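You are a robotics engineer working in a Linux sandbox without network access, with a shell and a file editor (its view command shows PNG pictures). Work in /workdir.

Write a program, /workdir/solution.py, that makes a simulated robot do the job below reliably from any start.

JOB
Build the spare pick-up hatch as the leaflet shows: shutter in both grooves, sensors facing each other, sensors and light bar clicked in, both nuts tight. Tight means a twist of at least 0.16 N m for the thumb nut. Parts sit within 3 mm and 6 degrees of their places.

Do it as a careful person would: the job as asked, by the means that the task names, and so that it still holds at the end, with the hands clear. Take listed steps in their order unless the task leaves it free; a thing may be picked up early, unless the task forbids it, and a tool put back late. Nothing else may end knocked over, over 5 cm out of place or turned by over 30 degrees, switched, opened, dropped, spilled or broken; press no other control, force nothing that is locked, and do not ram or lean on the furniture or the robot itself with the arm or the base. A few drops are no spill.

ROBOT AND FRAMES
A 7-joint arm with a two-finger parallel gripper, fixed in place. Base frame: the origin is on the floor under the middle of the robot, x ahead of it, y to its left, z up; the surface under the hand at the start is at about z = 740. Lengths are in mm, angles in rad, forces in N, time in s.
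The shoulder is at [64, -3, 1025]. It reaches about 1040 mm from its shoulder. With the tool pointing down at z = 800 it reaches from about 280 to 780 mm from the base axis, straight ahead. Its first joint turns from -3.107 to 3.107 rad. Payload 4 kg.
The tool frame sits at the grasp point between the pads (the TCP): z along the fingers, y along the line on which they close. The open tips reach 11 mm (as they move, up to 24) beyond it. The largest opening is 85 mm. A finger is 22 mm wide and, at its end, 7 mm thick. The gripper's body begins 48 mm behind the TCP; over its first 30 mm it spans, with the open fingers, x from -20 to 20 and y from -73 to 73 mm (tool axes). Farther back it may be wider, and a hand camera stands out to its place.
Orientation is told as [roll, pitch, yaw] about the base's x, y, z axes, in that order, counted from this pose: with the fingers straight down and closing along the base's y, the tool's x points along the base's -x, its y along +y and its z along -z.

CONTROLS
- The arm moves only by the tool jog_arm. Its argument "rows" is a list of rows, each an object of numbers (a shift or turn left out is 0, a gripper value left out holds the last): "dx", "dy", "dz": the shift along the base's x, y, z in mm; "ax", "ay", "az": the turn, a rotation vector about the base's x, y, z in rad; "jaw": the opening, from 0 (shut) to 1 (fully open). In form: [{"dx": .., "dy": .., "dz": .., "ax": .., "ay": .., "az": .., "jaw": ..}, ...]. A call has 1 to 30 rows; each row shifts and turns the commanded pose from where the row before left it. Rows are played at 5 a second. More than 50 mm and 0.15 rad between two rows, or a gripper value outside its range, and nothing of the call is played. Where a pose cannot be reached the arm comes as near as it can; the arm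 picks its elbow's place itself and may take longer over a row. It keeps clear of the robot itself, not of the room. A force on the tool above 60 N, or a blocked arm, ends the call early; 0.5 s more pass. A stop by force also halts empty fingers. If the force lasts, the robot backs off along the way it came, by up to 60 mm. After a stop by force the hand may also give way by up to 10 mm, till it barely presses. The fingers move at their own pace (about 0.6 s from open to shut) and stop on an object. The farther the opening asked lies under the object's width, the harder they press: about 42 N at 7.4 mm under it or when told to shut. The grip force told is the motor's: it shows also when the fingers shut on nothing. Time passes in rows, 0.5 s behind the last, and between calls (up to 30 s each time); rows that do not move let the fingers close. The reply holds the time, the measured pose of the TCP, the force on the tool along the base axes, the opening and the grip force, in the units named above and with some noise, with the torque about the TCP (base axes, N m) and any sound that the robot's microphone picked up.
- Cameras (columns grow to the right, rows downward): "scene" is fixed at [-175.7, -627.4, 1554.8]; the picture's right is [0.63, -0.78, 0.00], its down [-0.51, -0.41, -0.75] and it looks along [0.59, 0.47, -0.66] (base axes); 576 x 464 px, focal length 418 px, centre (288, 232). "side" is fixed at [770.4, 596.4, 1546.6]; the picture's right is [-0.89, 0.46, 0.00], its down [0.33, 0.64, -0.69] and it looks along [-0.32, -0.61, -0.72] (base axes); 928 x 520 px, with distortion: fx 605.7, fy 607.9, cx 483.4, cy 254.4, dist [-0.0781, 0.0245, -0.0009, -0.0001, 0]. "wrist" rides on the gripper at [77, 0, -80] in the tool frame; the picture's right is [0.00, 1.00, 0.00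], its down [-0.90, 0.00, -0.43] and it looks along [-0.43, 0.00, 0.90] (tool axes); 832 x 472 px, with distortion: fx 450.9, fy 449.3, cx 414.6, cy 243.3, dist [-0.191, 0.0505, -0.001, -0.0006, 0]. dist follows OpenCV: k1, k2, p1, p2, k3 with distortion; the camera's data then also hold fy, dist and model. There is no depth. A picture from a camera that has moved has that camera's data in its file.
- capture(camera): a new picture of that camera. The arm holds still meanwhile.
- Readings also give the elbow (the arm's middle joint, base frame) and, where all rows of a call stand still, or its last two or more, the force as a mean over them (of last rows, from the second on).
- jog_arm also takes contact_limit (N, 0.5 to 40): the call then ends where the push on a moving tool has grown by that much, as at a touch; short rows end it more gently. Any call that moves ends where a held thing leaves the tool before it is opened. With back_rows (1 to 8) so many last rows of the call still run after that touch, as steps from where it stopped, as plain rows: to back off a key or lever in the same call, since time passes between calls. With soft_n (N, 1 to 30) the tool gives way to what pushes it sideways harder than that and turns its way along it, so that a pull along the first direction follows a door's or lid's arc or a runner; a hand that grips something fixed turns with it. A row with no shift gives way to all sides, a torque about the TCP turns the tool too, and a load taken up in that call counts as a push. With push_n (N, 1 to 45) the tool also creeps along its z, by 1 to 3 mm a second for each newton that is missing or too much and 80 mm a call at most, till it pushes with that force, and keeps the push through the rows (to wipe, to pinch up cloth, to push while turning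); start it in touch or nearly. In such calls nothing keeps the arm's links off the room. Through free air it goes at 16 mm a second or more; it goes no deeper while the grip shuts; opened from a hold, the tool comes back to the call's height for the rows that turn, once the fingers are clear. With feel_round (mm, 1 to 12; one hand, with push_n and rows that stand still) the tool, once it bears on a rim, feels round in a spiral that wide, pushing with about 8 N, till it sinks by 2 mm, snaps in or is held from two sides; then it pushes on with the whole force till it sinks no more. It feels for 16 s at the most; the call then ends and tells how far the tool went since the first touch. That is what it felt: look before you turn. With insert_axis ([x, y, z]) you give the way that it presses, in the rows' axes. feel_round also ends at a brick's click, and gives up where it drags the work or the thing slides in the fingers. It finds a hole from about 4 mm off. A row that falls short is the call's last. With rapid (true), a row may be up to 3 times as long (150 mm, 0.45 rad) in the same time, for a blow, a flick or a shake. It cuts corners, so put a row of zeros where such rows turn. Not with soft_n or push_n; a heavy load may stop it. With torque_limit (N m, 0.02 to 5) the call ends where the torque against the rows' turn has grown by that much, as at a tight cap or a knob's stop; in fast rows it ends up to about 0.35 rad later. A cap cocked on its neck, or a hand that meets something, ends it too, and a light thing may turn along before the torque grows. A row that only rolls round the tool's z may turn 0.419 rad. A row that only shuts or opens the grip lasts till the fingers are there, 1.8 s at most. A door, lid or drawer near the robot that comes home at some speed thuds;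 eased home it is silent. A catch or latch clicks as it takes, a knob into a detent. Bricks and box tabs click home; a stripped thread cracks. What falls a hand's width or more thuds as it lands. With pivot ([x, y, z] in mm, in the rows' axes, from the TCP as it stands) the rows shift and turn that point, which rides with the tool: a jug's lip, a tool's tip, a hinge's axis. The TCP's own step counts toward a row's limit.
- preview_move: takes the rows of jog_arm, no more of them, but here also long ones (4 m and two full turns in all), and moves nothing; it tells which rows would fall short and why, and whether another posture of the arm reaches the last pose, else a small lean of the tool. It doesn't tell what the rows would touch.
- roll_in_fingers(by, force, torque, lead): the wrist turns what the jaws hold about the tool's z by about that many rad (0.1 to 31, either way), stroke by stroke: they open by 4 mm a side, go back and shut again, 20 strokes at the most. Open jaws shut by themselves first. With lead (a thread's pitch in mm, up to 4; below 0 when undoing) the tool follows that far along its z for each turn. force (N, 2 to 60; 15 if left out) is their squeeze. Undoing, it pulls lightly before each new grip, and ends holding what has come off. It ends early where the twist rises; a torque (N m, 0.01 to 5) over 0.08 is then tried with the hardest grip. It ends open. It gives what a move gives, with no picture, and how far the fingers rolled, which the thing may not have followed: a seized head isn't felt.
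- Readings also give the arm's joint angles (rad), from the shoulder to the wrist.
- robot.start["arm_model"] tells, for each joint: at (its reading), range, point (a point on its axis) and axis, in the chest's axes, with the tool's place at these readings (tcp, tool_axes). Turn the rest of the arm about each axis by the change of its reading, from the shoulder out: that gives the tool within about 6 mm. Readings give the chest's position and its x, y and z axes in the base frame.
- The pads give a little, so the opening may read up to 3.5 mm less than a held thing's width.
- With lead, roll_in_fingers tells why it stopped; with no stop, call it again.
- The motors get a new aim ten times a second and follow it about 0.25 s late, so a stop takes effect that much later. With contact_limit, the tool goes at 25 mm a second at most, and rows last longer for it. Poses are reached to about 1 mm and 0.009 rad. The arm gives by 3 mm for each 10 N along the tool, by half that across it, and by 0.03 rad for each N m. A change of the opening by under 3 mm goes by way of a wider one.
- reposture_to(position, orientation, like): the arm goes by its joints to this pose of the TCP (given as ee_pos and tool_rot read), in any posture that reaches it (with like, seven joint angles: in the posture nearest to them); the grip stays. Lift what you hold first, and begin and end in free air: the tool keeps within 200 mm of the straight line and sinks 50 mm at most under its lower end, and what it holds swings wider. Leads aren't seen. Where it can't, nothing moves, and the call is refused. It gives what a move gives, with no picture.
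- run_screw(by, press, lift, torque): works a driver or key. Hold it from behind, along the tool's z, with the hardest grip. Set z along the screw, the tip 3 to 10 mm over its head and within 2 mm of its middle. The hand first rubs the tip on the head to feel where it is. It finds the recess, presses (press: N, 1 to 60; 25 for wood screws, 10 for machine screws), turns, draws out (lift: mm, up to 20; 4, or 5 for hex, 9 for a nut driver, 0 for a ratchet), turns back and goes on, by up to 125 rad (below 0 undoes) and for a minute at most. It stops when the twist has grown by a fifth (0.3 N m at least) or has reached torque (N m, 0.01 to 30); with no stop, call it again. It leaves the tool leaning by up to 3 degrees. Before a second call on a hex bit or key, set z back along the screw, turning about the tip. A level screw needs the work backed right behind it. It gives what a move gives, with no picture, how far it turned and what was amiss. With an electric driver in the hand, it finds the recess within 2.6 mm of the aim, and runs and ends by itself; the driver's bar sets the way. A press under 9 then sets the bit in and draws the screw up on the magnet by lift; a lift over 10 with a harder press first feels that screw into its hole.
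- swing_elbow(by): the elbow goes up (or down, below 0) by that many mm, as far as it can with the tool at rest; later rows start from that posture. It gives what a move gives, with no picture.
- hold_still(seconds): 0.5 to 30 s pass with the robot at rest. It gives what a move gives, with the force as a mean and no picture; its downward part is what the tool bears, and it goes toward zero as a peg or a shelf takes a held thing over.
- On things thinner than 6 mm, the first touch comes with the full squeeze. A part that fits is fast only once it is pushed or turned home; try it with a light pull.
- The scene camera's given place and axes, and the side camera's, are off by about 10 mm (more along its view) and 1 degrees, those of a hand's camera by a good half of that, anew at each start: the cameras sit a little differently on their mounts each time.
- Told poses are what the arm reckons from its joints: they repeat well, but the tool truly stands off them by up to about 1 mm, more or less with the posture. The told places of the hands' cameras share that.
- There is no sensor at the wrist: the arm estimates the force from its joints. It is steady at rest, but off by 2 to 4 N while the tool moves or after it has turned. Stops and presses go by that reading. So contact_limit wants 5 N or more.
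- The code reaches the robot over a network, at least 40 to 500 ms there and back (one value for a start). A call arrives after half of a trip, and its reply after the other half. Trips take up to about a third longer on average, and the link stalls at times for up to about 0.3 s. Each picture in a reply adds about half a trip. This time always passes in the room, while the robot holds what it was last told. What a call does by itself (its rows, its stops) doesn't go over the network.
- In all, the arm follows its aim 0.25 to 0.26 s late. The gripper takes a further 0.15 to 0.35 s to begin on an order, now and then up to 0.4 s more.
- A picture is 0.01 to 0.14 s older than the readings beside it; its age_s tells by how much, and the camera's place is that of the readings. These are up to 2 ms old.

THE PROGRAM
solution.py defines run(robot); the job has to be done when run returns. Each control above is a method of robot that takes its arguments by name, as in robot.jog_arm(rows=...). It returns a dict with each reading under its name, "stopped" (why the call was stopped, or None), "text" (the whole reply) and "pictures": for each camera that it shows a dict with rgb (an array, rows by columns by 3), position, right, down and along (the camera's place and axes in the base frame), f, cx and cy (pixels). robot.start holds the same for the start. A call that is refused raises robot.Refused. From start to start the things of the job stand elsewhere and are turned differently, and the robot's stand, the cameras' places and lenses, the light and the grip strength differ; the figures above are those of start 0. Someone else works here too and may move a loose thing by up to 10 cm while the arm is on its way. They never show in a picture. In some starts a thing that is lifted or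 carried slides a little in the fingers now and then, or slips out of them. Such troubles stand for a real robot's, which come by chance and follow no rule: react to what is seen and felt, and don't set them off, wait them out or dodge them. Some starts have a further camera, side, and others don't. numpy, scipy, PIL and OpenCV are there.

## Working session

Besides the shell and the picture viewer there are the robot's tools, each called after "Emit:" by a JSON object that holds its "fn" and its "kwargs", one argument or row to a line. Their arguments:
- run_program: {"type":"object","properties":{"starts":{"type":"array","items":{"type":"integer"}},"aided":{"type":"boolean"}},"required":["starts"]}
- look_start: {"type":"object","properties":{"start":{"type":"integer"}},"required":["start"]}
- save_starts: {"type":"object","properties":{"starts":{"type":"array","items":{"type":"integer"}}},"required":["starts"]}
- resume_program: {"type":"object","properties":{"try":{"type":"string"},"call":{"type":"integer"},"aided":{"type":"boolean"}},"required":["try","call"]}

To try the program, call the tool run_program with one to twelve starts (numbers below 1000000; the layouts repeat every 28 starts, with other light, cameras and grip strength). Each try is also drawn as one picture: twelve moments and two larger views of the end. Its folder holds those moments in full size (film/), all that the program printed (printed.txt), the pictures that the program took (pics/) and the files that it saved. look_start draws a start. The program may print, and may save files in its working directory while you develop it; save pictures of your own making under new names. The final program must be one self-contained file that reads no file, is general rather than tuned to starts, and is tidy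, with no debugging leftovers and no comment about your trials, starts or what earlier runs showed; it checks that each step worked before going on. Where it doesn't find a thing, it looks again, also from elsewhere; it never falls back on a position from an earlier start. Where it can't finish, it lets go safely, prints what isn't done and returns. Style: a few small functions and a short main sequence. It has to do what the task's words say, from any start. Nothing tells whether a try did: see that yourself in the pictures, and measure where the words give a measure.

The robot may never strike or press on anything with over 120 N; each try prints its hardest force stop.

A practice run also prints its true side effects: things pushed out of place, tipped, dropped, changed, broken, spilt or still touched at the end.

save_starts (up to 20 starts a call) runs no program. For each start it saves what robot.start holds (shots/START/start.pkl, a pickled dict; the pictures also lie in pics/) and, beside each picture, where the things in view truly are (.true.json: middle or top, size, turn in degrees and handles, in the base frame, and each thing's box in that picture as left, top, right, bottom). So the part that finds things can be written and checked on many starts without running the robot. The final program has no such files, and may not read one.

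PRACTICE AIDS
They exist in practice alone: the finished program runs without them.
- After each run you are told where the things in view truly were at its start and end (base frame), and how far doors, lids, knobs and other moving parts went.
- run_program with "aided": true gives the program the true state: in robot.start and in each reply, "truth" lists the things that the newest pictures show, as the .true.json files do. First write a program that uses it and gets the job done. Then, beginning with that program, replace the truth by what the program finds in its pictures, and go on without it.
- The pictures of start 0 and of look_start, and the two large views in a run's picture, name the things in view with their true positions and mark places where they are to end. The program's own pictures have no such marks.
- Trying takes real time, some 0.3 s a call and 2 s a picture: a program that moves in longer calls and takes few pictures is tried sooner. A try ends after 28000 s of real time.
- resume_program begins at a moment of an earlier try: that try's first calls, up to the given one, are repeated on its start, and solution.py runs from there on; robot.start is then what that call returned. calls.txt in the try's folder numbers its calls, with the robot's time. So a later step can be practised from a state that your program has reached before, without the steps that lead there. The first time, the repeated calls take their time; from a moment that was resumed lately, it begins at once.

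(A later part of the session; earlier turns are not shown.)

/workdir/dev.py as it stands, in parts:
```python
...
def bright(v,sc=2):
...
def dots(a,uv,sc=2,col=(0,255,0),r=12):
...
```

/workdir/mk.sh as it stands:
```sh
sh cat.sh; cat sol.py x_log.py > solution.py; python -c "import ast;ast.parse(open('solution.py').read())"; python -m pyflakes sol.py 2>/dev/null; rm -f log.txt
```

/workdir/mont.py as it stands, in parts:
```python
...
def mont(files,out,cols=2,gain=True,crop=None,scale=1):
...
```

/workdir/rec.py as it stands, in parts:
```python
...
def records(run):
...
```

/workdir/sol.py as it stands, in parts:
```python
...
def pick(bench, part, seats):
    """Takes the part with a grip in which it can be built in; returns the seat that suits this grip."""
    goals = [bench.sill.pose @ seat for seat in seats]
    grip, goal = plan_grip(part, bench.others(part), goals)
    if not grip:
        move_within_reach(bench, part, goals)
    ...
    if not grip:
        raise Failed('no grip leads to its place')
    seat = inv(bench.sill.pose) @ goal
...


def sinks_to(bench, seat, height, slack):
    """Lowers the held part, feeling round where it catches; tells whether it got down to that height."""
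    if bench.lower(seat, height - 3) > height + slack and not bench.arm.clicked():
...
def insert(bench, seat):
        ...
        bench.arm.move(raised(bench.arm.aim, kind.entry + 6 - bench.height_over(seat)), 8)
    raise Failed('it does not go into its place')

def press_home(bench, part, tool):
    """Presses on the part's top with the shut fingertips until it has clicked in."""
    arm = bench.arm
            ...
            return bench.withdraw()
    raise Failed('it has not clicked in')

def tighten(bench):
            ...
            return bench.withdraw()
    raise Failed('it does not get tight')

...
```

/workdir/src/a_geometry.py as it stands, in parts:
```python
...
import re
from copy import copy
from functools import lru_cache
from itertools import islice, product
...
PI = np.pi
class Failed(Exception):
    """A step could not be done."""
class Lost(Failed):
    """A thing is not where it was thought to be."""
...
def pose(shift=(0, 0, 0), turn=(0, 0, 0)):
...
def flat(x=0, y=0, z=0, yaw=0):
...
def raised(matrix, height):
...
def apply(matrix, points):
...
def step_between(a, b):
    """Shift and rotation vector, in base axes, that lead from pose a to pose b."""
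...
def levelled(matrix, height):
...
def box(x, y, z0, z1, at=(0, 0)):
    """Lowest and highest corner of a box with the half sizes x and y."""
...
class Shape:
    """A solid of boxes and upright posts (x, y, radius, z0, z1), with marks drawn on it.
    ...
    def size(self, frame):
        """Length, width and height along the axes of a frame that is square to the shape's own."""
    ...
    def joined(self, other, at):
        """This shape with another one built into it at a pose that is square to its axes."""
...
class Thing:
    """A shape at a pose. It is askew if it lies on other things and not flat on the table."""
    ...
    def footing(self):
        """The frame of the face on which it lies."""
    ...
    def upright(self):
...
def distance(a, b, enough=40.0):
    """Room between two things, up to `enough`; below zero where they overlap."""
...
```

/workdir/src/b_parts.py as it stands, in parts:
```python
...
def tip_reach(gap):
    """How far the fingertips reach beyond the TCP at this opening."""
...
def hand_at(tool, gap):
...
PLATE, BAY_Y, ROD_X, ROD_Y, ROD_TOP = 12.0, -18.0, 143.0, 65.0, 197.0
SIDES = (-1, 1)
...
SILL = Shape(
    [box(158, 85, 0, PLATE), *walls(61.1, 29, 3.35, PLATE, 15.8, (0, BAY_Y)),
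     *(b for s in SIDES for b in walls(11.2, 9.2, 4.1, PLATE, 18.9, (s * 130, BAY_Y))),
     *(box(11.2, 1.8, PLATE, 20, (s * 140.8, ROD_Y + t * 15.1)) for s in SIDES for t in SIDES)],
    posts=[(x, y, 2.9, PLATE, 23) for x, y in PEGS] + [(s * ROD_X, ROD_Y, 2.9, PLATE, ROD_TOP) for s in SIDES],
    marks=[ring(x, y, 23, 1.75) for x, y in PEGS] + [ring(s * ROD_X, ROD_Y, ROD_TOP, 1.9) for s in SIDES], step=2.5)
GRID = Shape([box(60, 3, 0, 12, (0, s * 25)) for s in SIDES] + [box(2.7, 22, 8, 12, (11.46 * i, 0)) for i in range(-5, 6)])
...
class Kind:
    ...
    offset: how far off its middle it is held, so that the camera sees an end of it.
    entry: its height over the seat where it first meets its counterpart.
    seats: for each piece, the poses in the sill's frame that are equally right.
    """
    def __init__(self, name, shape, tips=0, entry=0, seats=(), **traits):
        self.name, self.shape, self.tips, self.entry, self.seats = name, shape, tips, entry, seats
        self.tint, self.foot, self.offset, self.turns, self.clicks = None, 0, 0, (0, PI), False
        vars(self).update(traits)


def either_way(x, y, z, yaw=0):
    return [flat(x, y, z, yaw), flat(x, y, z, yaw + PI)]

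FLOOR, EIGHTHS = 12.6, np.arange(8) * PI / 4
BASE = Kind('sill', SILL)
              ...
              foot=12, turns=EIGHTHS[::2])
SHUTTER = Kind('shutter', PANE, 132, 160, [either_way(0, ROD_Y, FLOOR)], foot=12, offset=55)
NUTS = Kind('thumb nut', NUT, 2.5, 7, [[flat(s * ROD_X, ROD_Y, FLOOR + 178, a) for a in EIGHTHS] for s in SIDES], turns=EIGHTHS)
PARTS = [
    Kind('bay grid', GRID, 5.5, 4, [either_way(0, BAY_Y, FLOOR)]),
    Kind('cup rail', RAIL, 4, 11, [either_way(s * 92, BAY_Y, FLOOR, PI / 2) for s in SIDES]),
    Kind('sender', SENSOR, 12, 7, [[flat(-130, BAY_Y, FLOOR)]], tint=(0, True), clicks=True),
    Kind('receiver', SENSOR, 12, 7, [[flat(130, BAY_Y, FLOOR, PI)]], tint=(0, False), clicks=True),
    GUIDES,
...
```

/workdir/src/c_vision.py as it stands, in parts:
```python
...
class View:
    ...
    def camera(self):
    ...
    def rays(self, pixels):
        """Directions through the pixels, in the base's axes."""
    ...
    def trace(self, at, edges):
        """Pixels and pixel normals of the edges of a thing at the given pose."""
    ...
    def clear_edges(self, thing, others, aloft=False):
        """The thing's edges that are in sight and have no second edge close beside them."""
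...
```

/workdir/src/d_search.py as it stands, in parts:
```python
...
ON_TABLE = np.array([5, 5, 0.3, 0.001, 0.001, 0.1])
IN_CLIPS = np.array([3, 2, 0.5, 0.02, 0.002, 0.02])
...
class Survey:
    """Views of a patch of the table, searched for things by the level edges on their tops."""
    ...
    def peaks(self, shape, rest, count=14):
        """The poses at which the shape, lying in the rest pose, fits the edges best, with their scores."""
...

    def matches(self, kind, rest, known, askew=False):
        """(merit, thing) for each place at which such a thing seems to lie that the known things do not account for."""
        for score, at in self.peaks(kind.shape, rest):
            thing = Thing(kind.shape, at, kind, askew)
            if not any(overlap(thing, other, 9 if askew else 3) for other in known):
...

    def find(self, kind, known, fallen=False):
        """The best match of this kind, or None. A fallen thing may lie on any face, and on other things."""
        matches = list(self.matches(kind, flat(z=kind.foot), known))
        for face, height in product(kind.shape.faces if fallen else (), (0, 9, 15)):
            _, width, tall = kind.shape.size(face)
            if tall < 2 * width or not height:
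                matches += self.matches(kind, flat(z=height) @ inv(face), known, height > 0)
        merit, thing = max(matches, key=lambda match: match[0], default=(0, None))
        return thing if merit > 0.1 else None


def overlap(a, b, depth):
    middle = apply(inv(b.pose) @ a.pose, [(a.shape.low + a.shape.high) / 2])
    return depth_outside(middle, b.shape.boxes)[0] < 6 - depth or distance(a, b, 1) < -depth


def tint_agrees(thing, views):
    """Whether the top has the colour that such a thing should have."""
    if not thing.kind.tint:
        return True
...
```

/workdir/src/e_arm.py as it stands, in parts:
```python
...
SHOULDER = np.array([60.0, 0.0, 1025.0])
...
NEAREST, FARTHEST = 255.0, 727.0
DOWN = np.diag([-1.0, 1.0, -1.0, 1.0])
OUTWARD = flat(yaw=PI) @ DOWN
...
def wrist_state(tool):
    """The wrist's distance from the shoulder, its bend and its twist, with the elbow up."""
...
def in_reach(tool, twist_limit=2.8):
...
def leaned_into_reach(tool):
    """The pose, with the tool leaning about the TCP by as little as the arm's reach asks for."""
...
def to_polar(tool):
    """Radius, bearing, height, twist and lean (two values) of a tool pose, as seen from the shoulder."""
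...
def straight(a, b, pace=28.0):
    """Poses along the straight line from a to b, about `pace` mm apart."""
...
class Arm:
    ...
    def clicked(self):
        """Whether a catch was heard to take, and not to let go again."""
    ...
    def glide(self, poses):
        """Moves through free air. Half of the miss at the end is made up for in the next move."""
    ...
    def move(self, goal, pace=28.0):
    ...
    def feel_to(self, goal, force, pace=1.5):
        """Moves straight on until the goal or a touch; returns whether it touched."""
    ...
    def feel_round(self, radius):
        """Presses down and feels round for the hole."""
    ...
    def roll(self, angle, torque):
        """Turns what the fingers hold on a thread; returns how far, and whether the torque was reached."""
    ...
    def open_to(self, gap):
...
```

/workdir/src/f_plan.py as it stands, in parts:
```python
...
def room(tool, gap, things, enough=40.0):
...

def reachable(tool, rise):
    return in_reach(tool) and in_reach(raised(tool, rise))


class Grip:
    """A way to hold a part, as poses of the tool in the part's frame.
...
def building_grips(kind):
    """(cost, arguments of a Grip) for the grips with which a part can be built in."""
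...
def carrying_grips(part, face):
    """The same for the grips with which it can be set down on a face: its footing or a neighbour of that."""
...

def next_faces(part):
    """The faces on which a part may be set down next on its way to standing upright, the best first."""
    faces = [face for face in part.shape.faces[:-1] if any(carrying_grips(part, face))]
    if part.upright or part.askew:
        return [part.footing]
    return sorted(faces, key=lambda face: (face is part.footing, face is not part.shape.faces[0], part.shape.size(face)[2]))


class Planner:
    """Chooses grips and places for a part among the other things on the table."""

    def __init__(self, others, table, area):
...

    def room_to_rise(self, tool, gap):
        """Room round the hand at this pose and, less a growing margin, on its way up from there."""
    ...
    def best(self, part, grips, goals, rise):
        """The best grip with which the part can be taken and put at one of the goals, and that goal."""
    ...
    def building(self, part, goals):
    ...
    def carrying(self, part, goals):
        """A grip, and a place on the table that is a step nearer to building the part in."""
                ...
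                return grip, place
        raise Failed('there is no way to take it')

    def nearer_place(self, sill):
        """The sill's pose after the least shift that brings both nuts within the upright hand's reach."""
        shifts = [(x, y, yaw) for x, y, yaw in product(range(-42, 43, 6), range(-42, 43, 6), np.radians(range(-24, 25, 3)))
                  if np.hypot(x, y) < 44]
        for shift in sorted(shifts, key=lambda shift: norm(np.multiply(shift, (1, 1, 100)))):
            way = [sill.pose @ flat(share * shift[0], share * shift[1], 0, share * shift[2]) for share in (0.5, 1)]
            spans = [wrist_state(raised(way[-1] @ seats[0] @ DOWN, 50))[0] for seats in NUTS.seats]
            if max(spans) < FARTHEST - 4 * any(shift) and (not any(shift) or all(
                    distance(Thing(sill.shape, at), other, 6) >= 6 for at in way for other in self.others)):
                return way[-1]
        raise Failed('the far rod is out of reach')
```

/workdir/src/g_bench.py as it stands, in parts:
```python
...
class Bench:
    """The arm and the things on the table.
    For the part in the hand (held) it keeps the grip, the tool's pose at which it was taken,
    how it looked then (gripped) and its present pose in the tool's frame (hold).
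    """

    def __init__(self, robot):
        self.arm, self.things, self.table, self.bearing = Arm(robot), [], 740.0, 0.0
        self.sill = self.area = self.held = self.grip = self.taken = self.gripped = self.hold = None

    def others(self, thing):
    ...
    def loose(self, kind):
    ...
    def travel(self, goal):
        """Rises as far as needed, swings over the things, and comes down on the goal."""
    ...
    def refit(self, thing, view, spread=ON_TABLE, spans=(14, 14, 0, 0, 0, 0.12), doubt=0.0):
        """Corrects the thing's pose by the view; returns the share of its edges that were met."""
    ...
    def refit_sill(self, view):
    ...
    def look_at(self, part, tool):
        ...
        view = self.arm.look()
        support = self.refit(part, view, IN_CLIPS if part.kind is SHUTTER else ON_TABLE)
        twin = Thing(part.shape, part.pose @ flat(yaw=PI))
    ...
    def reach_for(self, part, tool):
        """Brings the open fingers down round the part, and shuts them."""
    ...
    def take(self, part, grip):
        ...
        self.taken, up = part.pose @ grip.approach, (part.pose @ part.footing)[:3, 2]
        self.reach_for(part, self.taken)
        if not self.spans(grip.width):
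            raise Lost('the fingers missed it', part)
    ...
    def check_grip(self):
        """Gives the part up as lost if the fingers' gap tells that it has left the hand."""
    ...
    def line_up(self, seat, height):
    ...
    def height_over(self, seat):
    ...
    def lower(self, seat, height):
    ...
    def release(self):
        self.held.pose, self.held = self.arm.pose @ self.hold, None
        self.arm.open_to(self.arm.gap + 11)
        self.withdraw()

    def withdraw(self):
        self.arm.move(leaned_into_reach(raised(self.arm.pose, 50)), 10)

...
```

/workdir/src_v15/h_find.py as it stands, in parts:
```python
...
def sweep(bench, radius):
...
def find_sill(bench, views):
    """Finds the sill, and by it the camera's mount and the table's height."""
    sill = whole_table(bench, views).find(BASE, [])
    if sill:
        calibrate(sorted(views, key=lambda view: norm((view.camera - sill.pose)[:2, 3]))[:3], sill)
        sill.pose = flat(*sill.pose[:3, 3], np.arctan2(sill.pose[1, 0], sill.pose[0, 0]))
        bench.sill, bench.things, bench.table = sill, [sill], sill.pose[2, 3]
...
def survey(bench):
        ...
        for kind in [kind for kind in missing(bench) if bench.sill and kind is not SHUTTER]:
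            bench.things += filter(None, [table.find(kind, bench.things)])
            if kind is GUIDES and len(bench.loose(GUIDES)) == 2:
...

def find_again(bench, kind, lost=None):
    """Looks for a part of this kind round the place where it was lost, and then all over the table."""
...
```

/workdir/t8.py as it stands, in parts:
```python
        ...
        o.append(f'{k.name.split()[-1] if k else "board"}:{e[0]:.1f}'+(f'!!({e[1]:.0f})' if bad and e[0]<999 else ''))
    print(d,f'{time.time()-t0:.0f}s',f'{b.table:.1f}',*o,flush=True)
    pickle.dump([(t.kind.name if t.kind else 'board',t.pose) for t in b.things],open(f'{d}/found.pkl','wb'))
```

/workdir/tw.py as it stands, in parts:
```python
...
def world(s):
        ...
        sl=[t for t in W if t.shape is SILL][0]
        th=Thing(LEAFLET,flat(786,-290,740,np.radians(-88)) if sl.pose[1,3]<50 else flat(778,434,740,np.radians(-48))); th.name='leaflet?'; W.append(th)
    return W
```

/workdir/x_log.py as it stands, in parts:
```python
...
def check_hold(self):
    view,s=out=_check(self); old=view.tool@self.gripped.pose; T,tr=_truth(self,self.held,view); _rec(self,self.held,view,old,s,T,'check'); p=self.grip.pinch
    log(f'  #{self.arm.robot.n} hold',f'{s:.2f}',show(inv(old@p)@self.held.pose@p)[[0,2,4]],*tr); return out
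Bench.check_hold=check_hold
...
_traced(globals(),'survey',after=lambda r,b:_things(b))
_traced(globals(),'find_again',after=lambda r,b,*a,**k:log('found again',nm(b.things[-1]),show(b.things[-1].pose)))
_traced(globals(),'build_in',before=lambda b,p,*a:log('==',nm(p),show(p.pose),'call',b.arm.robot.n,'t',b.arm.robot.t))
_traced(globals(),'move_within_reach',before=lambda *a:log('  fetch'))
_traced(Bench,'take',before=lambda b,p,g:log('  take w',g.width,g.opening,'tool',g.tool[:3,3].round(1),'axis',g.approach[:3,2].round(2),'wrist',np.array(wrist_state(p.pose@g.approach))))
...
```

```bash
cd /workdir && python - <<'E'
def sub(f,a,b):
    s=open(f).read(); assert a in s,(f,a); open(f,'w').write(s.replace(a,b,1))
f='src/f_plan.py'
s=open(f).read(); i=s.index('def next_faces'); j=s.index('class Planner')
open(f,'w').write(s[:i]+'''def next_faces(part):
    """The faces on which a part may be set down next on its way to standing upright, the best first."""
    foot, *sides, _ = part.shape.faces
    if part.upright or part.askew:
        return [part.footing]
    if any(carrying_grips(part, foot)):
        return [foot, part.footing]
    return [face for face in sides if face is not part.footing and any(carrying_grips(part, face))] + [part.footing]


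'''+s[j:])
sub(f,'''        raise Failed('the far rod is out of reach')
''','''        return sill.pose
''')
sub(f,'''        shifts = [(x, y, yaw) for x, y, yaw in product(range(-42, 43, 6), range(-42, 43, 6), np.radians(range(-24, 25, 3)))
                  if np.hypot(x, y) < 44]
        for shift in sorted(shifts, key=lambda shift: norm(np.multiply(shift, (1, 1, 100)))):
            way = [sill.pose @ flat(share * shift[0], share * shift[1], 0, share * shift[2]) for share in (0.5, 1)]
            spans = [wrist_state(raised(way[-1] @ seats[0] @ DOWN, 50))[0] for seats in NUTS.seats]
            if max(spans) < FARTHEST - 4 * any(shift) and (not any(shift) or all(
                    distance(Thing(sill.shape, at), other, 6) >= 6 for at in way for other in self.others)):
                return way[-1]
''','''        if span_to_nuts(sill.pose) > FARTHEST:
            shifts = product(range(-40, 41, 5), range(-40, 41, 5), [0], np.radians(range(-24, 25, 3)))
            for shift in sorted(map(np.array, shifts), key=lambda shift: norm(shift * (1, 1, 1, 100))):
                way = [Thing(sill.shape, sill.pose @ flat(*share * shift)) for share in (0.5, 1)]
                if norm(shift[:2]) <= 42 and span_to_nuts(way[-1].pose) < FARTHEST - 5 and all(
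                        distance(moved, other, 6) >= 6 for moved in way for other in self.others):
                    return way[-1].pose
''')
sub(f,'''class Grip:''','''def span_to_nuts(sill):
    return max(wrist_state(raised(sill @ seats[0] @ DOWN, 47))[0] for seats in NUTS.seats)


class Grip:''')
f='src/b_parts.py'
sub(f,'''    entry: its height over the seat where it first meets its counterpart.
''','''    entry: its height over the seat where it first meets its counterpart. slack: the height at which it counts as in.
    feels: whether it may be felt into its place.
''')
sub(f,"self.tint, self.foot, self.offset, self.turns, self.clicks = None, 0, 0, (0, PI), False","self.tint, self.foot, self.offset, self.turns = None, 0, 0, (0, PI)\n        self.slack, self.feels, self.clicks = min(0.55 * entry, 5), True, False")
sub(f,"foot=12, offset=55)","foot=12, offset=55, slack=9, feels=False)")
sub(f,"for s in SIDES], turns=EIGHTHS)","for s in SIDES],\n            turns=EIGHTHS, slack=10, feels=False)")
sub(f,"BOARD = ","PEG_PAIR = Shape([box(3, 38, 0, 11)])\nBOARD = ")
f='src/d_search.py'
sub(f,'''    def matches(self, kind, rest, known, askew=False):''','''    def matches(self, sample, rest, known, askew=False):''')
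sub(f,'''        for score, at in self.peaks(kind.shape, rest):
            thing = Thing(kind.shape, at, kind, askew)''','''        for score, at in self.peaks(sample.shape, rest):
            thing = Thing(sample.shape, at, sample.kind, askew)''')
sub(f,'''    def find(self, kind, known, fallen=False):
        """The best match of this kind, or None. A fallen thing may lie on any face, and on other things."""
        matches = list(self.matches(kind, flat(z=kind.foot), known))
        for face, height in product(kind.shape.faces if fallen else (), (0, 9, 15)):
            _, width, tall = kind.shape.size(face)
            if tall < 2 * width or not height:
                matches += self.matches(kind, flat(z=height) @ inv(face), known, height > 0)
''','''    def find(self, sample, known, fallen=False):
        """The best match for the sample, or None. A fallen thing may lie on any face, and on other things."""
        rests = [(sample.shape.faces[0], sample.kind.foot, False)]
        for face, height in product(sample.shape.faces if fallen else (), (0, 8, 15)):
            _, width, tall = sample.shape.size(face)
            if (tall < 2 * width or not height) and not (face is rests[0][0] and height == sample.kind.foot):
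                rests.append((face, height, height > 0))
        matches = [match for face, height, askew in rests for match in self.matches(sample, flat(z=height) @ inv(face), known, askew)]
''')
sub(f,'''        return thing if merit > 0.1 else None
''','''        return thing if merit > 0.1 else None

    def confirm(self, sample, poses, known):
        """The sample at the first of these poses at which the views show it, or None."""
        guesses = (Thing(sample.shape, at, sample.kind) for at in poses)
        return next((thing for thing in guesses if self.support(thing, leeway(thing), known) > 0.72), None)


def leeway(thing):
    return IN_CLIPS if thing.kind is SHUTTER else ON_TABLE
''')
sub('src/b_parts.py','''        vars(self).update(traits)
''','''        vars(self).update(traits)

    def sample(self):
        return Thing(self.shape, None, self)
''')
f='src/g_bench.py'
sub(f,"self.refit(part, view, IN_CLIPS if part.kind is SHUTTER else ON_TABLE)","self.refit(part, view, leeway(part))")
sub(f,'''    how it looked then (gripped) and its present pose in the tool's frame (hold).
''','''    how it looked then (gripped), its present pose in the tool's frame (hold), the poses
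    into which it is likely to fall, and how often it has missed its seat.
''')
sub(f,"        self.sill = self.area","        self.likely, self.misses = [], 0\n        self.sill = self.area")
sub(f,'''        self.reach_for(part, self.taken)
''','''        self.likely = [] if part.askew or not part.upright else [part.pose]
        self.reach_for(part, self.taken)
''')
sub(f,'''        self.held.pose, self.held = self.arm.pose @ self.hold, None
        self.arm.open_to(self.arm.gap + 11)
        self.withdraw()

    def withdraw(self):
        self.arm.move''','''        """Opens the fingers a little, if they press on anything, and rises."""
        if self.held:
            self.held.pose, self.held = self.arm.pose @ self.hold, None
        if self.arm.reply['grip_force'] > 3:
            self.arm.open_to(self.arm.gap + 11)
        self.arm.move''')
s=open(f).read()
open(f,'w').write(s+'''
    def join(self, part):
        """From now on the part counts as a piece of the sill."""
        at = inv(self.sill.pose) @ part.pose
        self.sill.shape = self.sill.shape.joined(part.shape, flat(*at[:3, 3]) if part.kind is NUTS else at)
        self.things, self.likely, self.misses = self.others(part), [], 0
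''')
f='src/h_find.py'
sub(f,"find(BASE, [])","find(BASE.sample(), [])")
sub(f,"sill.pose = flat(*sill.pose[:3, 3], np.arctan2(sill.pose[1, 0], sill.pose[0, 0]))","sill.pose = levelled(sill.pose, sill.pose[2, 3])")
sub(f,"table.find(kind, bench.things)","table.find(kind.sample(), bench.things)")
s=open(f).read(); i=s.index('def find_again')
open(f,'w').write(s[:i]+'''def searches(bench, near):
    """Surveys of the table: round that pose, if there is one, and then all over it."""
    if near is not None:
        radius, bearing = to_polar(flat(*near[:3, 3]) @ OUTWARD)[:2]
        radius = np.clip(radius, 430, 600)
        views = views_from(bench, radius + 30, bearing + np.array([-0.2, 0.2])) + views_from(bench, radius - 40, [bearing])
        yield Survey(views, bench.table, near[:2, 3] - 280, near[:2, 3] + 280)
    for radius in (540, 440):
        yield whole_table(bench, sweep(bench, radius))


def find_again(bench, lost):
    """Looks for a thing that has been moved or dropped, or was never seen."""
    known = bench.things = bench.others(lost)
    for table in searches(bench, lost.pose):
        is_part = lost is not bench.sill
        found = table.confirm(lost, bench.likely if is_part else (), known) or table.find(lost, known, fallen=is_part)
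        if found:
            lost.pose, lost.askew, bench.things = found.pose, found.askew, known + [lost]
            return lost
    raise Failed(f'no {lost.kind.name} is to be seen')
''')
E
cat > src/i_job.py <<'E'


# ---------------------------------------------------------------- the job

NUDGES = 1.3 * np.array([(0, 0), (0, 0), (1, 0), (-1, 0), (0, 1), (0, -1)])
TIGHT = 0.22


def draw_sill_near(bench):
    """Draws the sill by two of its pegs until the hand can stand upright over both rods."""
    arm, sill = bench.arm, bench.sill
    goal = bench.planner(sill).nearer_place(sill)
    if goal is sill.pose:
        return
    pegs = min((Thing(PEG_PAIR, sill.pose @ flat(s * 92, BAY_Y, PLATE)) for s in SIDES), key=lambda pair: norm(pair.pose[:2, 3]))
    grips = [(abs(pitch), (flat(yaw=turn), 2.5, 0, np.radians(pitch), 0, 12)) for turn in (0, PI) for pitch in range(-20, 21, 5)]
    grip = bench.planner(None).best(pegs, grips, [pegs.pose], 35)[0]
    if not grip:
        raise Failed('there is no way to take it')
    tool = inv(sill.pose) @ pegs.pose @ grip.tool
    arm.open_to(grip.opening)
    bench.travel(raised(sill.pose @ tool, 60))
    bench.refit_sill(arm.look())
    bench.reach_for(sill, sill.pose @ tool)
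    if not bench.spans(grip.width):
        raise Lost('the fingers missed its pegs', sill)
    arm.glide(straight(arm.aim, levelled(goal, sill.pose[2, 3]) @ tool, 2))
    sill.pose = goal
    bench.release()
    bench.refit_sill(arm.look())
    if span_to_nuts(sill.pose) > FARTHEST:
        raise Failed('it has not come near enough')


def pick(bench, part, seats):
    """Takes the part with a grip in which it can be built in; returns the seat that suits this grip.

    Where there is no such grip, the part is first laid elsewhere or turned upright.
    """
    for _ in range(7):
        planner, goals = bench.planner(part), [bench.sill.pose @ seat for seat in seats]
        grip, goal = planner.building(part, goals)
        if grip:
            bench.take(part, grip)
            return inv(bench.sill.pose) @ goal
        grip, place = planner.carrying(part, goals)
        unsure = part.askew or not part.upright
        bench.take(part, grip)
        bench.set_down(place @ inv(bench.hold))
        part.pose, bench.likely = place, []
        if unsure:
            find_again(bench, part)
    raise Failed('no grip leads to its place')


def sinks_to(bench, seat, height, slack):
    """Lowers the held part, feeling round where it catches; tells whether it got down to that height."""
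    if bench.lower(seat, height - 3) > height + slack and bench.held.kind.feels and not bench.arm.clicked():
        bench.arm.feel_round(3)
        bench.lower(seat, height - 3)
    return bench.height_over(seat) <= height + slack or bench.arm.clicked()


def insert(bench, seat):
    kind = bench.held.kind
    bench.travel(raised(bench.sill.pose @ seat, kind.entry + 9) @ inv(bench.hold))
    bench.arm.sounds.clear()
    bench.likely += [] if kind is NUTS else [bench.sill.pose @ seat]
    for _ in range(3):
        bench.line_up(flat(*NUDGES[bench.misses % len(NUDGES)]) @ seat, kind.entry + 5)
        if (kind.entry < 20 or sinks_to(bench, seat, kind.entry - 11, 1)) and sinks_to(bench, seat, 0, kind.slack):
            return
        bench.misses += 1
        bench.arm.move(raised(bench.arm.aim, max(5, kind.entry + 8 - bench.height_over(seat))), 8)
    raise Failed('it does not go into its place')


def press_home(bench, part, tool):
    """Presses on the part's top with the shut fingertips until it has clicked in."""
    arm, top = bench.arm, tool.copy()
    top[:3, 3] = apply(part.pose, (0, 0, part.shape.high[2])) - tip_reach(0) * tool[:3, 2]
    arm.open_to(0)
    for force in (15, 25):
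        arm.move(raised(top, 12))
        arm.feel_to(raised(top, -12), force)
        arm.move(raised(top, 12), 10)
        if arm.clicked():
            return bench.release()
    raise Lost('it has not clicked in', part)


def tighten(bench):
    """Turns the nut down until it is tight. One that jams on the way is taken off again."""
    arm, turned_by, tight = bench.arm, 0, False
    while not tight and turned_by < 60:
        angle, tight = arm.roll(31, TIGHT)
        turned_by += max(angle, 3)
    if tight and turned_by > 20:
        return
    for _ in range(3 if tight else 0):
        if not bench.spans(bench.grip.width):
            arm.roll(-31, 2 * TIGHT)
    raise Failed('it does not get tight')


def is_seated(bench, part, seats):
    misses = [step_between(bench.sill.pose @ seat, part.pose) for seat in seats]
    return any(norm(miss[:3]) < 2.8 and norm(miss[3:]) < 0.09 for miss in misses)


def build_in(bench, part, seats):
    """Takes the part, sets it into its seat, fastens it, and sees that it is there."""
    seat = pick(bench, part, seats)
    insert(bench, seat)
    tool = bench.arm.pose
    if part.kind is NUTS:
        tighten(bench)
    bench.release()
    part.pose = bench.sill.pose @ seat
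    if part.kind.clicks:
        press_home(bench, part, tool)
    view = bench.arm.look()
    bench.refit_sill(view)
    part.pose = bench.sill.pose @ seat
    support = bench.refit(part, view, (0.7, 0.7, 0.3, 0.003, 0.003, 0.01), (3, 3, 0, 0, 0, 0.02), 0.05)
    if not is_fastened(part.kind) and (support < 0.55 or not is_seated(bench, part, seats)):
        raise Lost('it does not sit in its place', part)


def is_fastened(kind):
    return kind.clicks or kind is NUTS


def add_part(bench, kind, seats):
    part = (bench.loose(kind) or [find_again(bench, kind.sample())])[0] if not bench.loose(kind) else bench.loose(kind)[0]
    if is_fastened(kind) or not is_seated(bench, part, seats):
        build_in(bench, part, seats)
    bench.join(part)


def recover(bench, trouble):
    """Puts back what is still in the hand, and finds again what has been lost."""
    try:
        bench.check_grip()
        if bench.held:
            bench.set_down(bench.taken)
        else:
            bench.release()
    except Lost as slip:
        trouble = slip
        bench.release()
    if isinstance(trouble, Lost):
        find_again(bench, trouble.thing)


def persist(bench, name, step, *arguments):
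    """Does a step, and begins it again where something goes wrong."""
    for _ in range(6):
        try:
            return step(bench, *arguments)
        except Failed as trouble:
            print(f'{name}: {trouble}')
            recover(bench, trouble)
    raise Failed(f'the {name} could not be put in its place')


def run(robot):
    bench = Bench(robot)
    steps = [(kind, seats) for kind in PARTS for seats in kind.seats]
    try:
        survey(bench)
        persist(bench, 'sill', draw_sill_near)
        while steps:
            persist(bench, steps[0][0].name, add_part, *steps[0])
            steps.pop(0)
        print('The hatch is built.')
    except (Failed, robot.Refused) as trouble:
        print(f'Stopped: {trouble}. Not built in: ' + ', '.join(kind.name for kind, _ in steps))
    with suppress(Failed, robot.Refused):
        recover(bench, None)
E
python - <<'E'
def sub(f,a,b):
    s=open(f).read(); assert a in s,(f,a); open(f,'w').write(s.replace(a,b,1))
sub('/workdir/src/i_job.py',"    part = (bench.loose(kind) or [find_again(bench, kind.sample())])[0] if not bench.loose(kind) else bench.loose(kind)[0]\n","    part = bench.loose(kind)[0] if bench.loose(kind) else find_again(bench, kind.sample())\n")
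sub('/workdir/src/a_geometry.py',"from copy import copy\n","from contextlib import suppress\nfrom copy import copy\n")
f='/workdir/x_log.py'
sub(f,'''    view,s=out=_check(self); old=view.tool@self.gripped.pose; T,tr=_truth(self,self.held,view); _rec(self,self.held,view,old,s,T,'check'); p=self.grip.pinch
    log(f'  #{self.arm.robot.n} hold',f'{s:.2f}',show''','''    view=out=_check(self); s=0; old=view.tool@self.gripped.pose; T,tr=_truth(self,self.held,view); _rec(self,self.held,view,old,s,T,'check'); p=self.grip.pinch
    log(f'  #{self.arm.robot.n} hold',show''')
sub(f,"log('found again',nm(b.things[-1]),show(b.things[-1].pose))","log('found again',nm(r),'call',b.arm.robot.n,show(r.pose),'up',r.footing[:3,2],'askew',r.askew,[(t['centre'],t.get('tilt'),t['foot_top_z']) for t in b.arm.robot.last if _TN.get(t['name'],t['name'])==nm(r)])")
sub(f,"_traced(globals(),'move_within_reach',before=lambda *a:log('  fetch'))","_traced(Planner,'carrying',after=lambda r,*a:log('  fetch to',show(r[1])))\n_traced(Planner,'nearer_place',after=lambda r,p,s:r is s.pose or log('  sill shift',show(inv(s.pose)@r)))")
E
sh mk.sh; cat > t2.py <<'E'
from tw import *
import time,sys
for s in map(int,sys.argv[1:]):
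    W=world(s); out=[]; sill=[t for t in W if t.shape is SILL][0]; t0=time.time()
    area=Delaunay([apply(thing.pose, corner)[:2] for thing in W for corner in product(*zip(thing.shape.low, thing.shape.high))])
    P=lambda p:Planner([t for t in W if t is not p],740,area)
    g=P(sill).nearer_place(sill); out.append(f'span {span_to_nuts(sill.pose):.0f}')
    if g is not sill.pose: d=step_between(sill.pose,g); out.append(f'sill {d[:2].round()} {np.degrees(d[5]):.0f}'); sill.pose=g
    for k in KINDS.values():
        for seats in k.seats:
            p=[t for t in W if t.kind is k][0]; goals=[sill.pose@x for x in seats]
            g,goal=P(p).building(p,goals)
            if g is None:
                t1=time.time()
                try:
                    g,place=P(p).carrying(p,goals); out.append(f'{k.name}:fetch({time.time()-t1:.0f}s,{norm((place-p.pose)[:2,3]):.0f}mm,{g.approach[:3,2].round(2)})')
                except Failed: out.append(f'{k.name}:NONE')
                goal=goals[0]
            W.remove(p); sill.shape=sill.shape.joined(p.shape,inv(sill.pose)@goal if k is not NUTS else seats[0])
    print(s,f'{time.time()-t0:.0f}s',*out,flush=True)
E
(python t2.py $(seq 0 13) > o1.txt 2>&1 &); python t2.py $(seq 14 27) > o2.txt 2>&1; sleep 20; cat o1.txt o2.txt
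```

```text
Still running in the background as job /tmp/bash_jobs.1000/5fccc5895ad6 (pid 4643).
```

```bash
cd /workdir; ls /tmp/bash_jobs.1000/5fccc5895ad6; cat /tmp/bash_jobs.1000/5fccc5895ad6/{stdout,stderr,rc} 2>/dev/null; echo ---; cat o1.txt o2.txt; ps aux | grep t2.py | head
```

```text
pid
stderr
stdout
waiter
---
14 1s span 719
15 1s span 491
agent     4685  0.0  0.0   4320  2608 ?        S    01:05   0:00 grep t2.py
```

```bash
cd /workdir && kill -- -$(cat /tmp/bash_jobs.1000/5fccc5895ad6/pid) 2>/dev/null; pkill -f t2.py; sleep 1; timeout -s INT 20 python t2.py 0 2>&1 | tail -30 | cut -c1-170; cat > t2b.py <<'E'
from tw import *
for s in (0,16):
    W=world(s); print([(t.name,*t.pose[:3,3].round().astype(int).tolist()) for t in W])
E
python t2b.py
```

```text
    grip, place = self.best(part, carrying_grips(part, face), list(islice(handy, 30)), 35)
                                                              ~~~~^^^^^^^^^^^^^^^^^^^
  File "/workdir/sol.py", line 1023, in <genexpr>
    handy = (trial.pose for trial in islice(self.places(part, face), 400) if self.is_handy(trial, goals))
                                                                             ~~~~~~~~~~~~~^^^^^^^^^^^^^^
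  File "/workdir/sol.py", line 1015, in is_handy
    return self.building(part, goals)[0] is not None
           ~~~~~~~~~~~~~^^^^^^^^^^^^^
  File "/workdir/sol.py", line 999, in building
    return self.best(part, building_grips(part.kind) if ready else (), goals, part.kind.entry + 12)
           ~~~~~~~~~^^^^^^^^^^^^^^^^^^^^^^^^^^^^^^^^^^^^^^^^^^^^^^^^^^^^^^^^^^^^^^^^^^^^^^^^^^^^^^^
  File "/workdir/sol.py", line 993, in best
    if total < best[0] and self.room_to_rise(put, grip.width + 11) > 1.5:
                           ~~~~~~~~~~~~~~~~~^^^^^^^^^^^^^^^^^^^^^^
  File "/workdir/sol.py", line 977, in room_to_rise
    return min(room(leaned_into_reach(raised(tool, height)), gap, self.others, 12 + margin) - margin
               for height, margin in ((0, 0), (15, 0), (40, 2), (80, 5), (130, 8), (190, 8)))
  File "/workdir/sol.py", line 977, in <genexpr>
    return min(room(leaned_into_reach(raised(tool, height)), gap, self.others, 12 + margin) - margin
                    ~~~~~~~~~~~~~~~~~^^^^^^^^^^^^^^^^^^^^^^
  File "/workdir/sol.py", line 775, in leaned_into_reach
    axis = np.cross(tool[:3, 2], tool[:3, 3] - SHOULDER)
    b = moveaxis(b, axisb, -1)
    destination = normalize_axis_tuple(destination, a.ndim, 'destination')
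    axis = [operator.index(axis)]
            ~~~~~~~~~~~~~~^^^^^^
KeyboardInterrupt
[('bay grid', 386, -466, 740), ('receiver', 316, 206, 740), ('sender', 276, 79, 740), ('cup rail', 620, -514, 740), ('cup rail', 499, -506, 740), ('door guide', 529, 255, 752), ('door guide', 514, 167, 752), ('hatch sill', 601, -87, 740), ('head bar', 505, -323, 740), ('light bar', 423, -251, 740), ('parts board', 552, 206, 740), ('shutter', 584, 200, 752), ('thumb nut', 335, -91, 740), ('thumb nut', 407, 180, 740), ('leaflet?', 786, -290, 740)]
[('bay grid', 425, -455, 740), ('receiver', 372, -6, 740), ('sender', 790, 48, 740), ('cup rail', 417, -216, 740), ('cup rail', 720, -419, 740), ('door guide', 592, 307, 752), ('door guide', 616, 221, 752), ('hatch sill', 579, -71, 740), ('head bar', 537, -271, 740), ('light bar', 612, -413, 740), ('shutter', 666, 280, 752), ('thumb nut', 488, 101, 740), ('thumb nut', 437, 133, 740), ('leaflet?', 786, -290, 740)]
```

```bash
cd /workdir && cat > t2b.py <<'E'
from tw import *
for s in (0,16):
    W=world(s); sill=[t for t in W if t.shape is SILL][0]
    P=lambda p:Planner([t for t in W if t is not p],740,None)
    for k in KINDS.values():
        for seats in k.seats:
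            p=[t for t in W if t.kind is k][0]; goals=[sill.pose@x for x in seats]
            g,goal=P(p).building(p,goals)
            if g is None:
                print(s,k.name,'none'); goal=goals[0]
                for c,a in sorted(building_grips(k),key=lambda o:o[0])[:4]:
                    G=Grip(p.shape,*a); print('   ',round(c,1),P(p).room_to_rise(p.pose@G.approach,G.opening).__round__(1),[(reachable(x@G.tool,k.entry+12),round(P(p).room_to_rise(x@G.tool,G.width+11),1)) for x in goals[:2]])
            W.remove(p); sill.shape=sill.shape.joined(p.shape,inv(sill.pose)@goal if k is not NUTS else seats[0])
E
timeout 100 python t2b.py
```

```text
0 cup rail none
    0.0 12 [(np.True_, np.float64(-18.7)), (np.True_, np.float64(-18.7))]
    0.0 12 [(np.True_, np.float64(-18.7)), (np.True_, np.float64(-18.7))]
    2.6 12 [(np.True_, np.float64(-19.4)), (np.True_, np.float64(-19.8))]
    2.6 12 [(np.True_, np.float64(-19.8)), (np.True_, np.float64(-19.4))]
0 receiver none
    0.0 12 [(np.False_, np.float64(-17.5))]
    0.0 12 [(np.True_, np.float64(-17.5))]
    2.6 12 [(np.False_, np.float64(-23.2))]
    2.6 12 [(np.False_, np.float64(-12.9))]
16 cup rail none
    0.0 -18.3 [(np.True_, np.float64(-9.4)), (np.True_, np.float64(-9.4))]
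    0.0 -18.3 [(np.True_, np.float64(-9.4)), (np.True_, np.float64(-9.4))]
    2.6 -18.5 [(np.True_, np.float64(-10.0)), (np.True_, np.float64(-9.4))]
    2.6 -17.3 [(np.True_, np.float64(-9.4)), (np.True_, np.float64(-10.0))]
16 receiver none
    0.0 -0.4 [(np.False_, np.float64(-11.4))]
    0.0 -0.4 [(np.True_, np.float64(-14.5))]
    2.6 -3.7 [(np.False_, np.float64(-11.0))]
    2.6 5.0 [(np.False_, np.float64(-10.9))]
```

```bash
cd /workdir && python - <<'E'
def sub(f,a,b):
    s=open(f).read(); assert a in s,(f,a); open(f,'w').write(s.replace(a,b,1))
f='src/f_plan.py'
s=open(f).read(); i=s.index('    def room_to_rise'); j=s.index('    def nearer_place')
open(f,'w').write(s[:i]+'''    def room_at(self, tool, gap, rise=35):
        """Room round the hand at this pose and, less a growing margin, on its way up; none where it is out of reach."""
        if not (in_reach(tool) and in_reach(raised(tool, rise))) or hand_at(tool, gap).lowest < self.table + 1:
            return 0
        least = 12
        for height, margin in ((0, 0), (15, 0), (40, 2), (80, 5), (130, 8), (190, 8)):
            if least > 0:
                least = room(leaned_into_reach(raised(tool, height)), gap, self.others, least + margin) - margin
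        return least

    def can_put(self, grip, goal, rise):
        return self.room_at(goal @ grip.tool, grip.width + 11, rise) > 1.5

    def best(self, part, options, goals, rise=35):
        """The best grip with which the part can be taken and put at one of the goals, and that goal."""
        best = np.inf, None, None
        for cost, grip in cheapest_first(part, options):
            if cost > best[0]:
                break
            take = part.pose @ grip.approach
            at_take = self.room_at(take, grip.opening)
            for goal in goals if at_take > 1.5 else ():
                total = cost + 24 / at_take - 2 + max(abs(wrist_state(tool)[2]) for tool in (take, goal @ grip.tool)) ** 2 / 4
                if total < best[0] and self.can_put(grip, goal, rise):
                    best = total, grip, goal
        return best[1:]

    def building(self, part, goals):
        ready = part.upright and not part.askew
        return self.best(part, building_grips(part.kind) if ready else (), goals, part.kind.entry + 12)

    def places(self, part, face):
        """Poses at which the part has room to lie on that face among the things, the handiest first."""
        points = np.mgrid[-200:900:30, -900:900:30].reshape(2, -1).T
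        points = points[self.area.find_simplex(points) >= 0]
        effort = norm(points - part.pose[:2, 3], axis=1) + 2 * np.abs(norm(points - SHOULDER[:2], axis=1) - 450)
        for (x, y), yaw in product(points[np.argsort(effort)], EIGHTHS):
            trial = Thing(part.shape, flat(x, y, self.table, yaw) @ inv(face))
            if (self.area.find_simplex(apply(trial.pose, part.shape.skin)[:, :2]) >= 0).all() and all(
                    distance(trial, other, 30) >= 30 for other in self.others):
                yield trial.pose

    def onward_grips(self, part, face, goals):
        """A few grips with which the part, once it lies on that face, can be built in or turned on."""
        lying = Thing(part.shape, inv(face))
        if not lying.upright:
            return [grip for _, grip in cheapest_first(part, carrying_grips(lying, next_faces(lying)[0]))]
        grips = (grip for _, grip in cheapest_first(part, building_grips(part.kind)))
        return list(islice((grip for grip in grips if any(self.can_put(grip, goal, part.kind.entry + 12) for goal in goals)), 8))

    def carrying(self, part, goals):
        """A grip, and a place on the table that is a step nearer to building the part in."""
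        for face in next_faces(part):
            onward = self.onward_grips(part, face, goals)
            places = (place for place in islice(self.places(part, face), 400)
                      if any(self.room_at(place @ grip.tool, grip.opening) > 3 for grip in onward))
            grip, place = self.best(part, carrying_grips(part, face), list(islice(places, 30)))
            if grip:
                return grip, place
        raise Failed('there is no way to take it')

'''+s[j:])
sub(f,'''def reachable(tool, rise):
    return in_reach(tool) and in_reach(raised(tool, rise))


''','')
sub(f,'''def next_faces(part):''','''def cheapest_first(part, options):
    return ((cost, Grip(part.shape, *arguments)) for cost, arguments in sorted(options, key=lambda option: option[0]))


def next_faces(part):''')
sub('src/i_job.py',"[pegs.pose], 35)[0]","[pegs.pose])[0]")
sub('tw.py',"th.name='leaflet?'; W.append(th)","th.name='leaflet?'\n        if min(distance(th,t) for t in W)>20: W.append(th)")
E
sh mk.sh; (timeout 400 python t2.py $(seq 0 13) > o1.txt 2>&1 &); timeout 400 python t2.py $(seq 14 27) > o2.txt 2>&1; sleep 10; cat o1.txt o2.txt
```

```text
0 1s span 724
1 2s span 633 sender:fetch(1s,135mm,[-0.   -0.17 -0.98])
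2 6s span 611 head bar:fetch(4s,20mm,[ 0.    0.17 -0.98])
3 1s span 635 shutter:fetch(1s,278mm,[ 0.    0.17 -0.98])
4 1s span 647
5 1s span 716
6 1s span 630
7 1s span 697
8 1s span 644
9 4s span 580 sender:fetch(2s,60mm,[ 0.  0. -1.]) thumb nut:fetch(0s,250mm,[-0.   -0.17 -0.98])
10 1s span 706 thumb nut:fetch(0s,386mm,[ 0.5  -0.   -0.87])
11 1s span 605 thumb nut:fetch(0s,321mm,[-0.   -0.17 -0.98])
12 1s span 762 sill [-33. -25.] -6
13 1s span 567
14 1s span 719
15 1s span 491
16 1s span 718
17 1s span 745 sill [-15. -13.] -6
18 2s span 666 sender:fetch(1s,251mm,[ 0.  0. -1.])
19 1s span 533
20 1s span 602
21 1s span 503
22 1s span 695
23 1s span 486
24 3s span 771 sill [-21. -15.] 15 cup rail:fetch(1s,242mm,[ 0.5   0.08 -0.86]) head bar:fetch(2s,607mm,[-0.5  -0.22 -0.84])
25 1s span 515 sender:fetch(1s,76mm,[ 0.    0.17 -0.98])
26 1s span 458
27 1s span 649
```

```bash
cd /workdir && cat > t2b.py <<'E'
from tw import *
W=world(3); sill=[t for t in W if t.shape is SILL][0]
print([(t.name,*t.pose[:2,3].round().astype(int).tolist(),round(np.degrees(np.arctan2(t.pose[1,0],t.pose[0,0])))) for t in W])
P=lambda p:Planner([t for t in W if t is not p],740,None)
for k in KINDS.values():
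    for seats in k.seats:
        p=[t for t in W if t.kind is k][0]; goals=[sill.pose@x for x in seats]
        if k is SHUTTER:
            for c,a in sorted(building_grips(k),key=lambda o:o[0]):
                if a[-1]==12: continue
                G=Grip(p.shape,*a); T=p.pose@G.approach
                if abs(a[3])<0.55 and round(np.degrees(a[3]))%10==0: print('   ',round(c,1),round(a[0][0,0]),a[2],round(np.degrees(a[3])),np.array(wrist_state(T)),round(P(p).room_at(T,G.opening),1),[(np.array(wrist_state(x@G.tool)),np.array(wrist_state(raised(x@G.tool,172)))[:2],round(P(p).room_at(x@G.tool,G.width+11,172))) for x in goals[:2]])
            raise SystemExit
        W.remove(p); sill.shape=sill.shape.joined(p.shape,seats[0])
E
timeout 100 python t2b.py | sed 's/array//g; s/  */ /g'; ls shots/3/pics
```

```text
[('bay grid', 645, -28, -88), ('receiver', -10, 507, 163), ('sender', 166, 402, 105), ('cup rail', 772, 133, 151), ('cup rail', 756, 37, 151), ('door guide', 226, 677, -113), ('door guide', 300, 628, -133), ('hatch leaflet', 778, 414, -50), ('hatch sill', 377, 300, -11), ('head bar', 550, 162, 46), ('light bar', 604, 112, 25), ('shutter', 298, 706, -33), ('thumb nut', 54, 408, -121), ('thumb nut', 125, 558, 126)]
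 0.0 1 55 0 [758.35 1.83 -1.75] 0 [(([556.22, 1.08, -0.94]), ([636.89, 1.57]), 12), (([503.5 , 0.98, 2.01]), ([591.41, 1.49]), 12)]
 0.0 -1 55 0 [784.71 1.82 1.25] 0 [(([503.5 , 0.98, 2.01]), ([591.41, 1.49]), 12), (([556.22, 1.08, -0.94]), ([636.89, 1.57]), 12)]
 5.2 1 55 -10 [769.2 1.86 -1.78] 0 [(([525.88, 0.93, -1.13]), ([609.68, 1.42]), 12), (([527.13, 1.11, 2.2 ]), ([610.76, 1.6 ]), 12)]
 5.2 1 55 10 [749.95 1.81 -1.72] 0 [(([588.31, 1.26, -0.8 ]), ([664.28, 1.74]), 12), (([482.77, 0.9 , 1.77]), ([572.91, 1.4 ]), 12)]
 5.2 -1 55 -10 [768.58 1.77 1.28] 0 [(([527.13, 1.11, 2.2 ]), ([610.76, 1.6 ]), 12), (([525.88, 0.93, -1.13]), ([609.68, 1.42]), 12)]
 5.2 -1 55 10 [802.96 1.87 1.23] 0 [(([482.77, 0.9 , 1.77]), ([572.91, 1.4 ]), 12), (([588.31, 1.26, -0.8 ]), ([664.28, 1.74]), 12)]
 10.5 1 55 -20 [781.11 1.89 -1.8 ] 0 [(([497.07, 0.83, -1.41]), ([581.11, 1.3 ]), 12), (([551.22, 1.26, 2.33]), ([628.05, 1.73]), 12)]
 10.5 1 55 20 [743.31 1.79 -1.68] 0 [(([619.76, 1.45, -0.72]), ([688.99, 1.93]), 12), (([464.33, 0.86, 1.48]), ([553.37, 1.34]), 12)]
 10.5 -1 55 -20 [754.19 1.73 1.32] 0 [(([551.22, 1.26, 2.33]), ([628.05, 1.73]), 12), (([497.07, 0.83, -1.41]), ([581.11, 1.3 ]), 12)]
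 10.5 -1 55 20 [821.71 1.93 1.21] 0 [(([464.33, 0.86, 1.48]), ([553.37, 1.34]), 12), (([619.76, 1.45, -0.72]), ([688.99, 1.93]), 12)]
 11.0 1 -55 0 [784.71 1.82 -1.89] 0 [(([503.5 , 0.98, -1.13]), ([591.41, 1.49]), 12), (([556.22, 1.08, 2.21]), ([636.89, 1.57]), 12)]
 11.0 -1 -55 0 [758.35 1.83 1.39] 0 [(([556.22, 1.08, 2.21]), ([636.89, 1.57]), 12), (([503.5 , 0.98, -1.13]), ([591.41, 1.49]), 12)]
 15.7 1 55 -30 [793.63 1.93 -1.81] 0 [(([470.97, 0.79, -1.74]), ([551.87, 1.21]), 12), (([574.98, 1.42, 2.42]), ([642.92, 1.85]), 12)]
 15.7 1 55 30 [738.66 1.77 -1.64] 0 [(([649.71, 1.64, -0.68]), ([710.54, 2.12]), 0), (([449.01, 0.89, 1.18]), ([533.25, 1.31]), 12)]
 15.7 -1 55 -30 [742.05 1.7 1.37] 0 [(([574.98, 1.42, 2.42]), ([642.92, 1.85]), 12), (([470.97, 0.79, -1.74]), ([551.87, 1.21]), 12)]
 15.7 -1 55 30 [840.35 1.98 1.21] 0 [(([449.01, 0.89, 1.18]), ([533.25, 1.31]), 12), (([649.71, 1.64, -0.68]), ([710.54, 2.12]), 0)]
 16.2 1 -55 -10 [802.96 1.87 -1.91] 0 [(([482.77, 0.9 , -1.37]), ([572.91, 1.4 ]), 12), (([588.31, 1.26, 2.34]), ([664.28, 1.74]), 12)]
 16.2 1 -55 10 [768.58 1.77 -1.86] 0 [(([527.13, 1.11, -0.94]), ([610.76, 1.6 ]), 12), (([525.88, 0.93, 2.01]), ([609.68, 1.42]), 12)]
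 16.2 -1 -55 -10 [749.95 1.81 1.43] 0 [(([588.31, 1.26, 2.34]), ([664.28, 1.74]), 12), (([482.77, 0.9 , -1.37]), ([572.91, 1.4 ]), 12)]
 16.2 -1 -55 10 [769.2 1.86 1.37] 0 [(([525.88, 0.93, 2.01]), ([609.68, 1.42]), 12), (([527.13, 1.11, -0.94]), ([610.76, 1.6 ]), 12)]
 21.5 1 -55 -20 [821.71 1.93 -1.93] 0 [(([464.33, 0.86, -1.66]), ([553.37, 1.34]), 12), (([619.76, 1.45, 2.42]), ([688.99, 1.93]), 12)]
 21.5 1 -55 20 [754.19 1.73 -1.82] 0 [(([551.22, 1.26, -0.81]), ([628.05, 1.73]), 12), (([497.07, 0.83, 1.73]), ([581.11, 1.3 ]), 12)]
 21.5 -1 -55 -20 [743.31 1.79 1.46] 0 [(([619.76, 1.45, 2.42]), ([688.99, 1.93]), 12), (([464.33, 0.86, -1.66]), ([553.37, 1.34]), 12)]
 21.5 -1 -55 20 [781.11 1.89 1.34] 0 [(([497.07, 0.83, 1.73]), ([581.11, 1.3 ]), 12), (([551.22, 1.26, -0.81]), ([628.05, 1.73]), 12)]
 26.7 1 -55 -30 [840.35 1.98 -1.93] 0 [(([449.01, 0.89, -1.96]), ([533.25, 1.31]), 12), (([649.71, 1.64, 2.46]), ([710.54, 2.12]), 0)]
 26.7 1 -55 30 [742.05 1.7 -1.77] 0 [(([574.98, 1.42, -0.73]), ([642.92, 1.85]), 12), (([470.97, 0.79, 1.4 ]), ([551.87, 1.21]), 12)]
 26.7 -1 -55 -30 [738.66 1.77 1.5 ] 0 [(([649.71, 1.64, 2.46]), ([710.54, 2.12]), 0), (([449.01, 0.89, -1.96]), ([533.25, 1.31]), 12)]
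 26.7 -1 -55 30 [793.63 1.93 1.33] 0 [(([470.97, 0.79, 1.4 ]), ([551.87, 1.21]), 12), (([574.98, 1.42, -0.73]), ([642.92, 1.85]), 12)]
000_scene.json
000_scene.png
000_scene.true.json
000_side.json
000_side.png
000_side.true.json
000_wrist.json
000_wrist.png
000_wrist.true.json
```

```bash
cd /workdir && cat > t13.py <<'E'
from h1 import *
R={r['call']:r for r in records('015_start0') if r['held']}
B=[p for n,p in R[193]['others'] if n=='board'][0]
def tri(obs):
    A=np.zeros((3,3)); b=np.zeros(3)
    for c,px in obs.items():
        v=view(R[c]); d=v.rays(np.array([px],float))[0]; d/=norm(d); M=np.eye(3)-np.outer(d,d); A+=M; b+=M@v.camera[:3,3]
    return apply(inv(B),np.linalg.solve(A,b)).round(1)
print(tri({193:(140,226),196:(123,237),199:(72,276),190:(298,224)}),tri({193:(222,249),196:(211,263),199:(171,309),190:(314,360)}))
G=[r for r in records('015_start0') if r['name']=='door guide' and r['what']=='memo']
for g in G: print(apply(inv(B)@g['new'],(-3,0,0)))
sh=Shape([box(125,55,0,12)]+[box(11,11,12,37,(s*108,35.4)) for s in SIDES],posts=[(s*45,-30,2.9,12,52) for s in SIDES],step=2.0)
from mont import mont
ims=[]
for c in (199,201):
    v=view(R[c]); t=Thing(sh,B); a=dots(bright(v,3),v.trace(B,v.clear_edges(t,[],True))[0],3,r=16); ims.append(a[380:1150,:900])
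mont(ims,'v/a.png',2,gain=False,scale=0.8)
E
python t13.py
```

```text
[-44.2 -27.9  38.2] [ 45.8 -28.2  39.3]
[ 44.65 -27.59  12.27]
[-44.59 -27.35  12.34]
```

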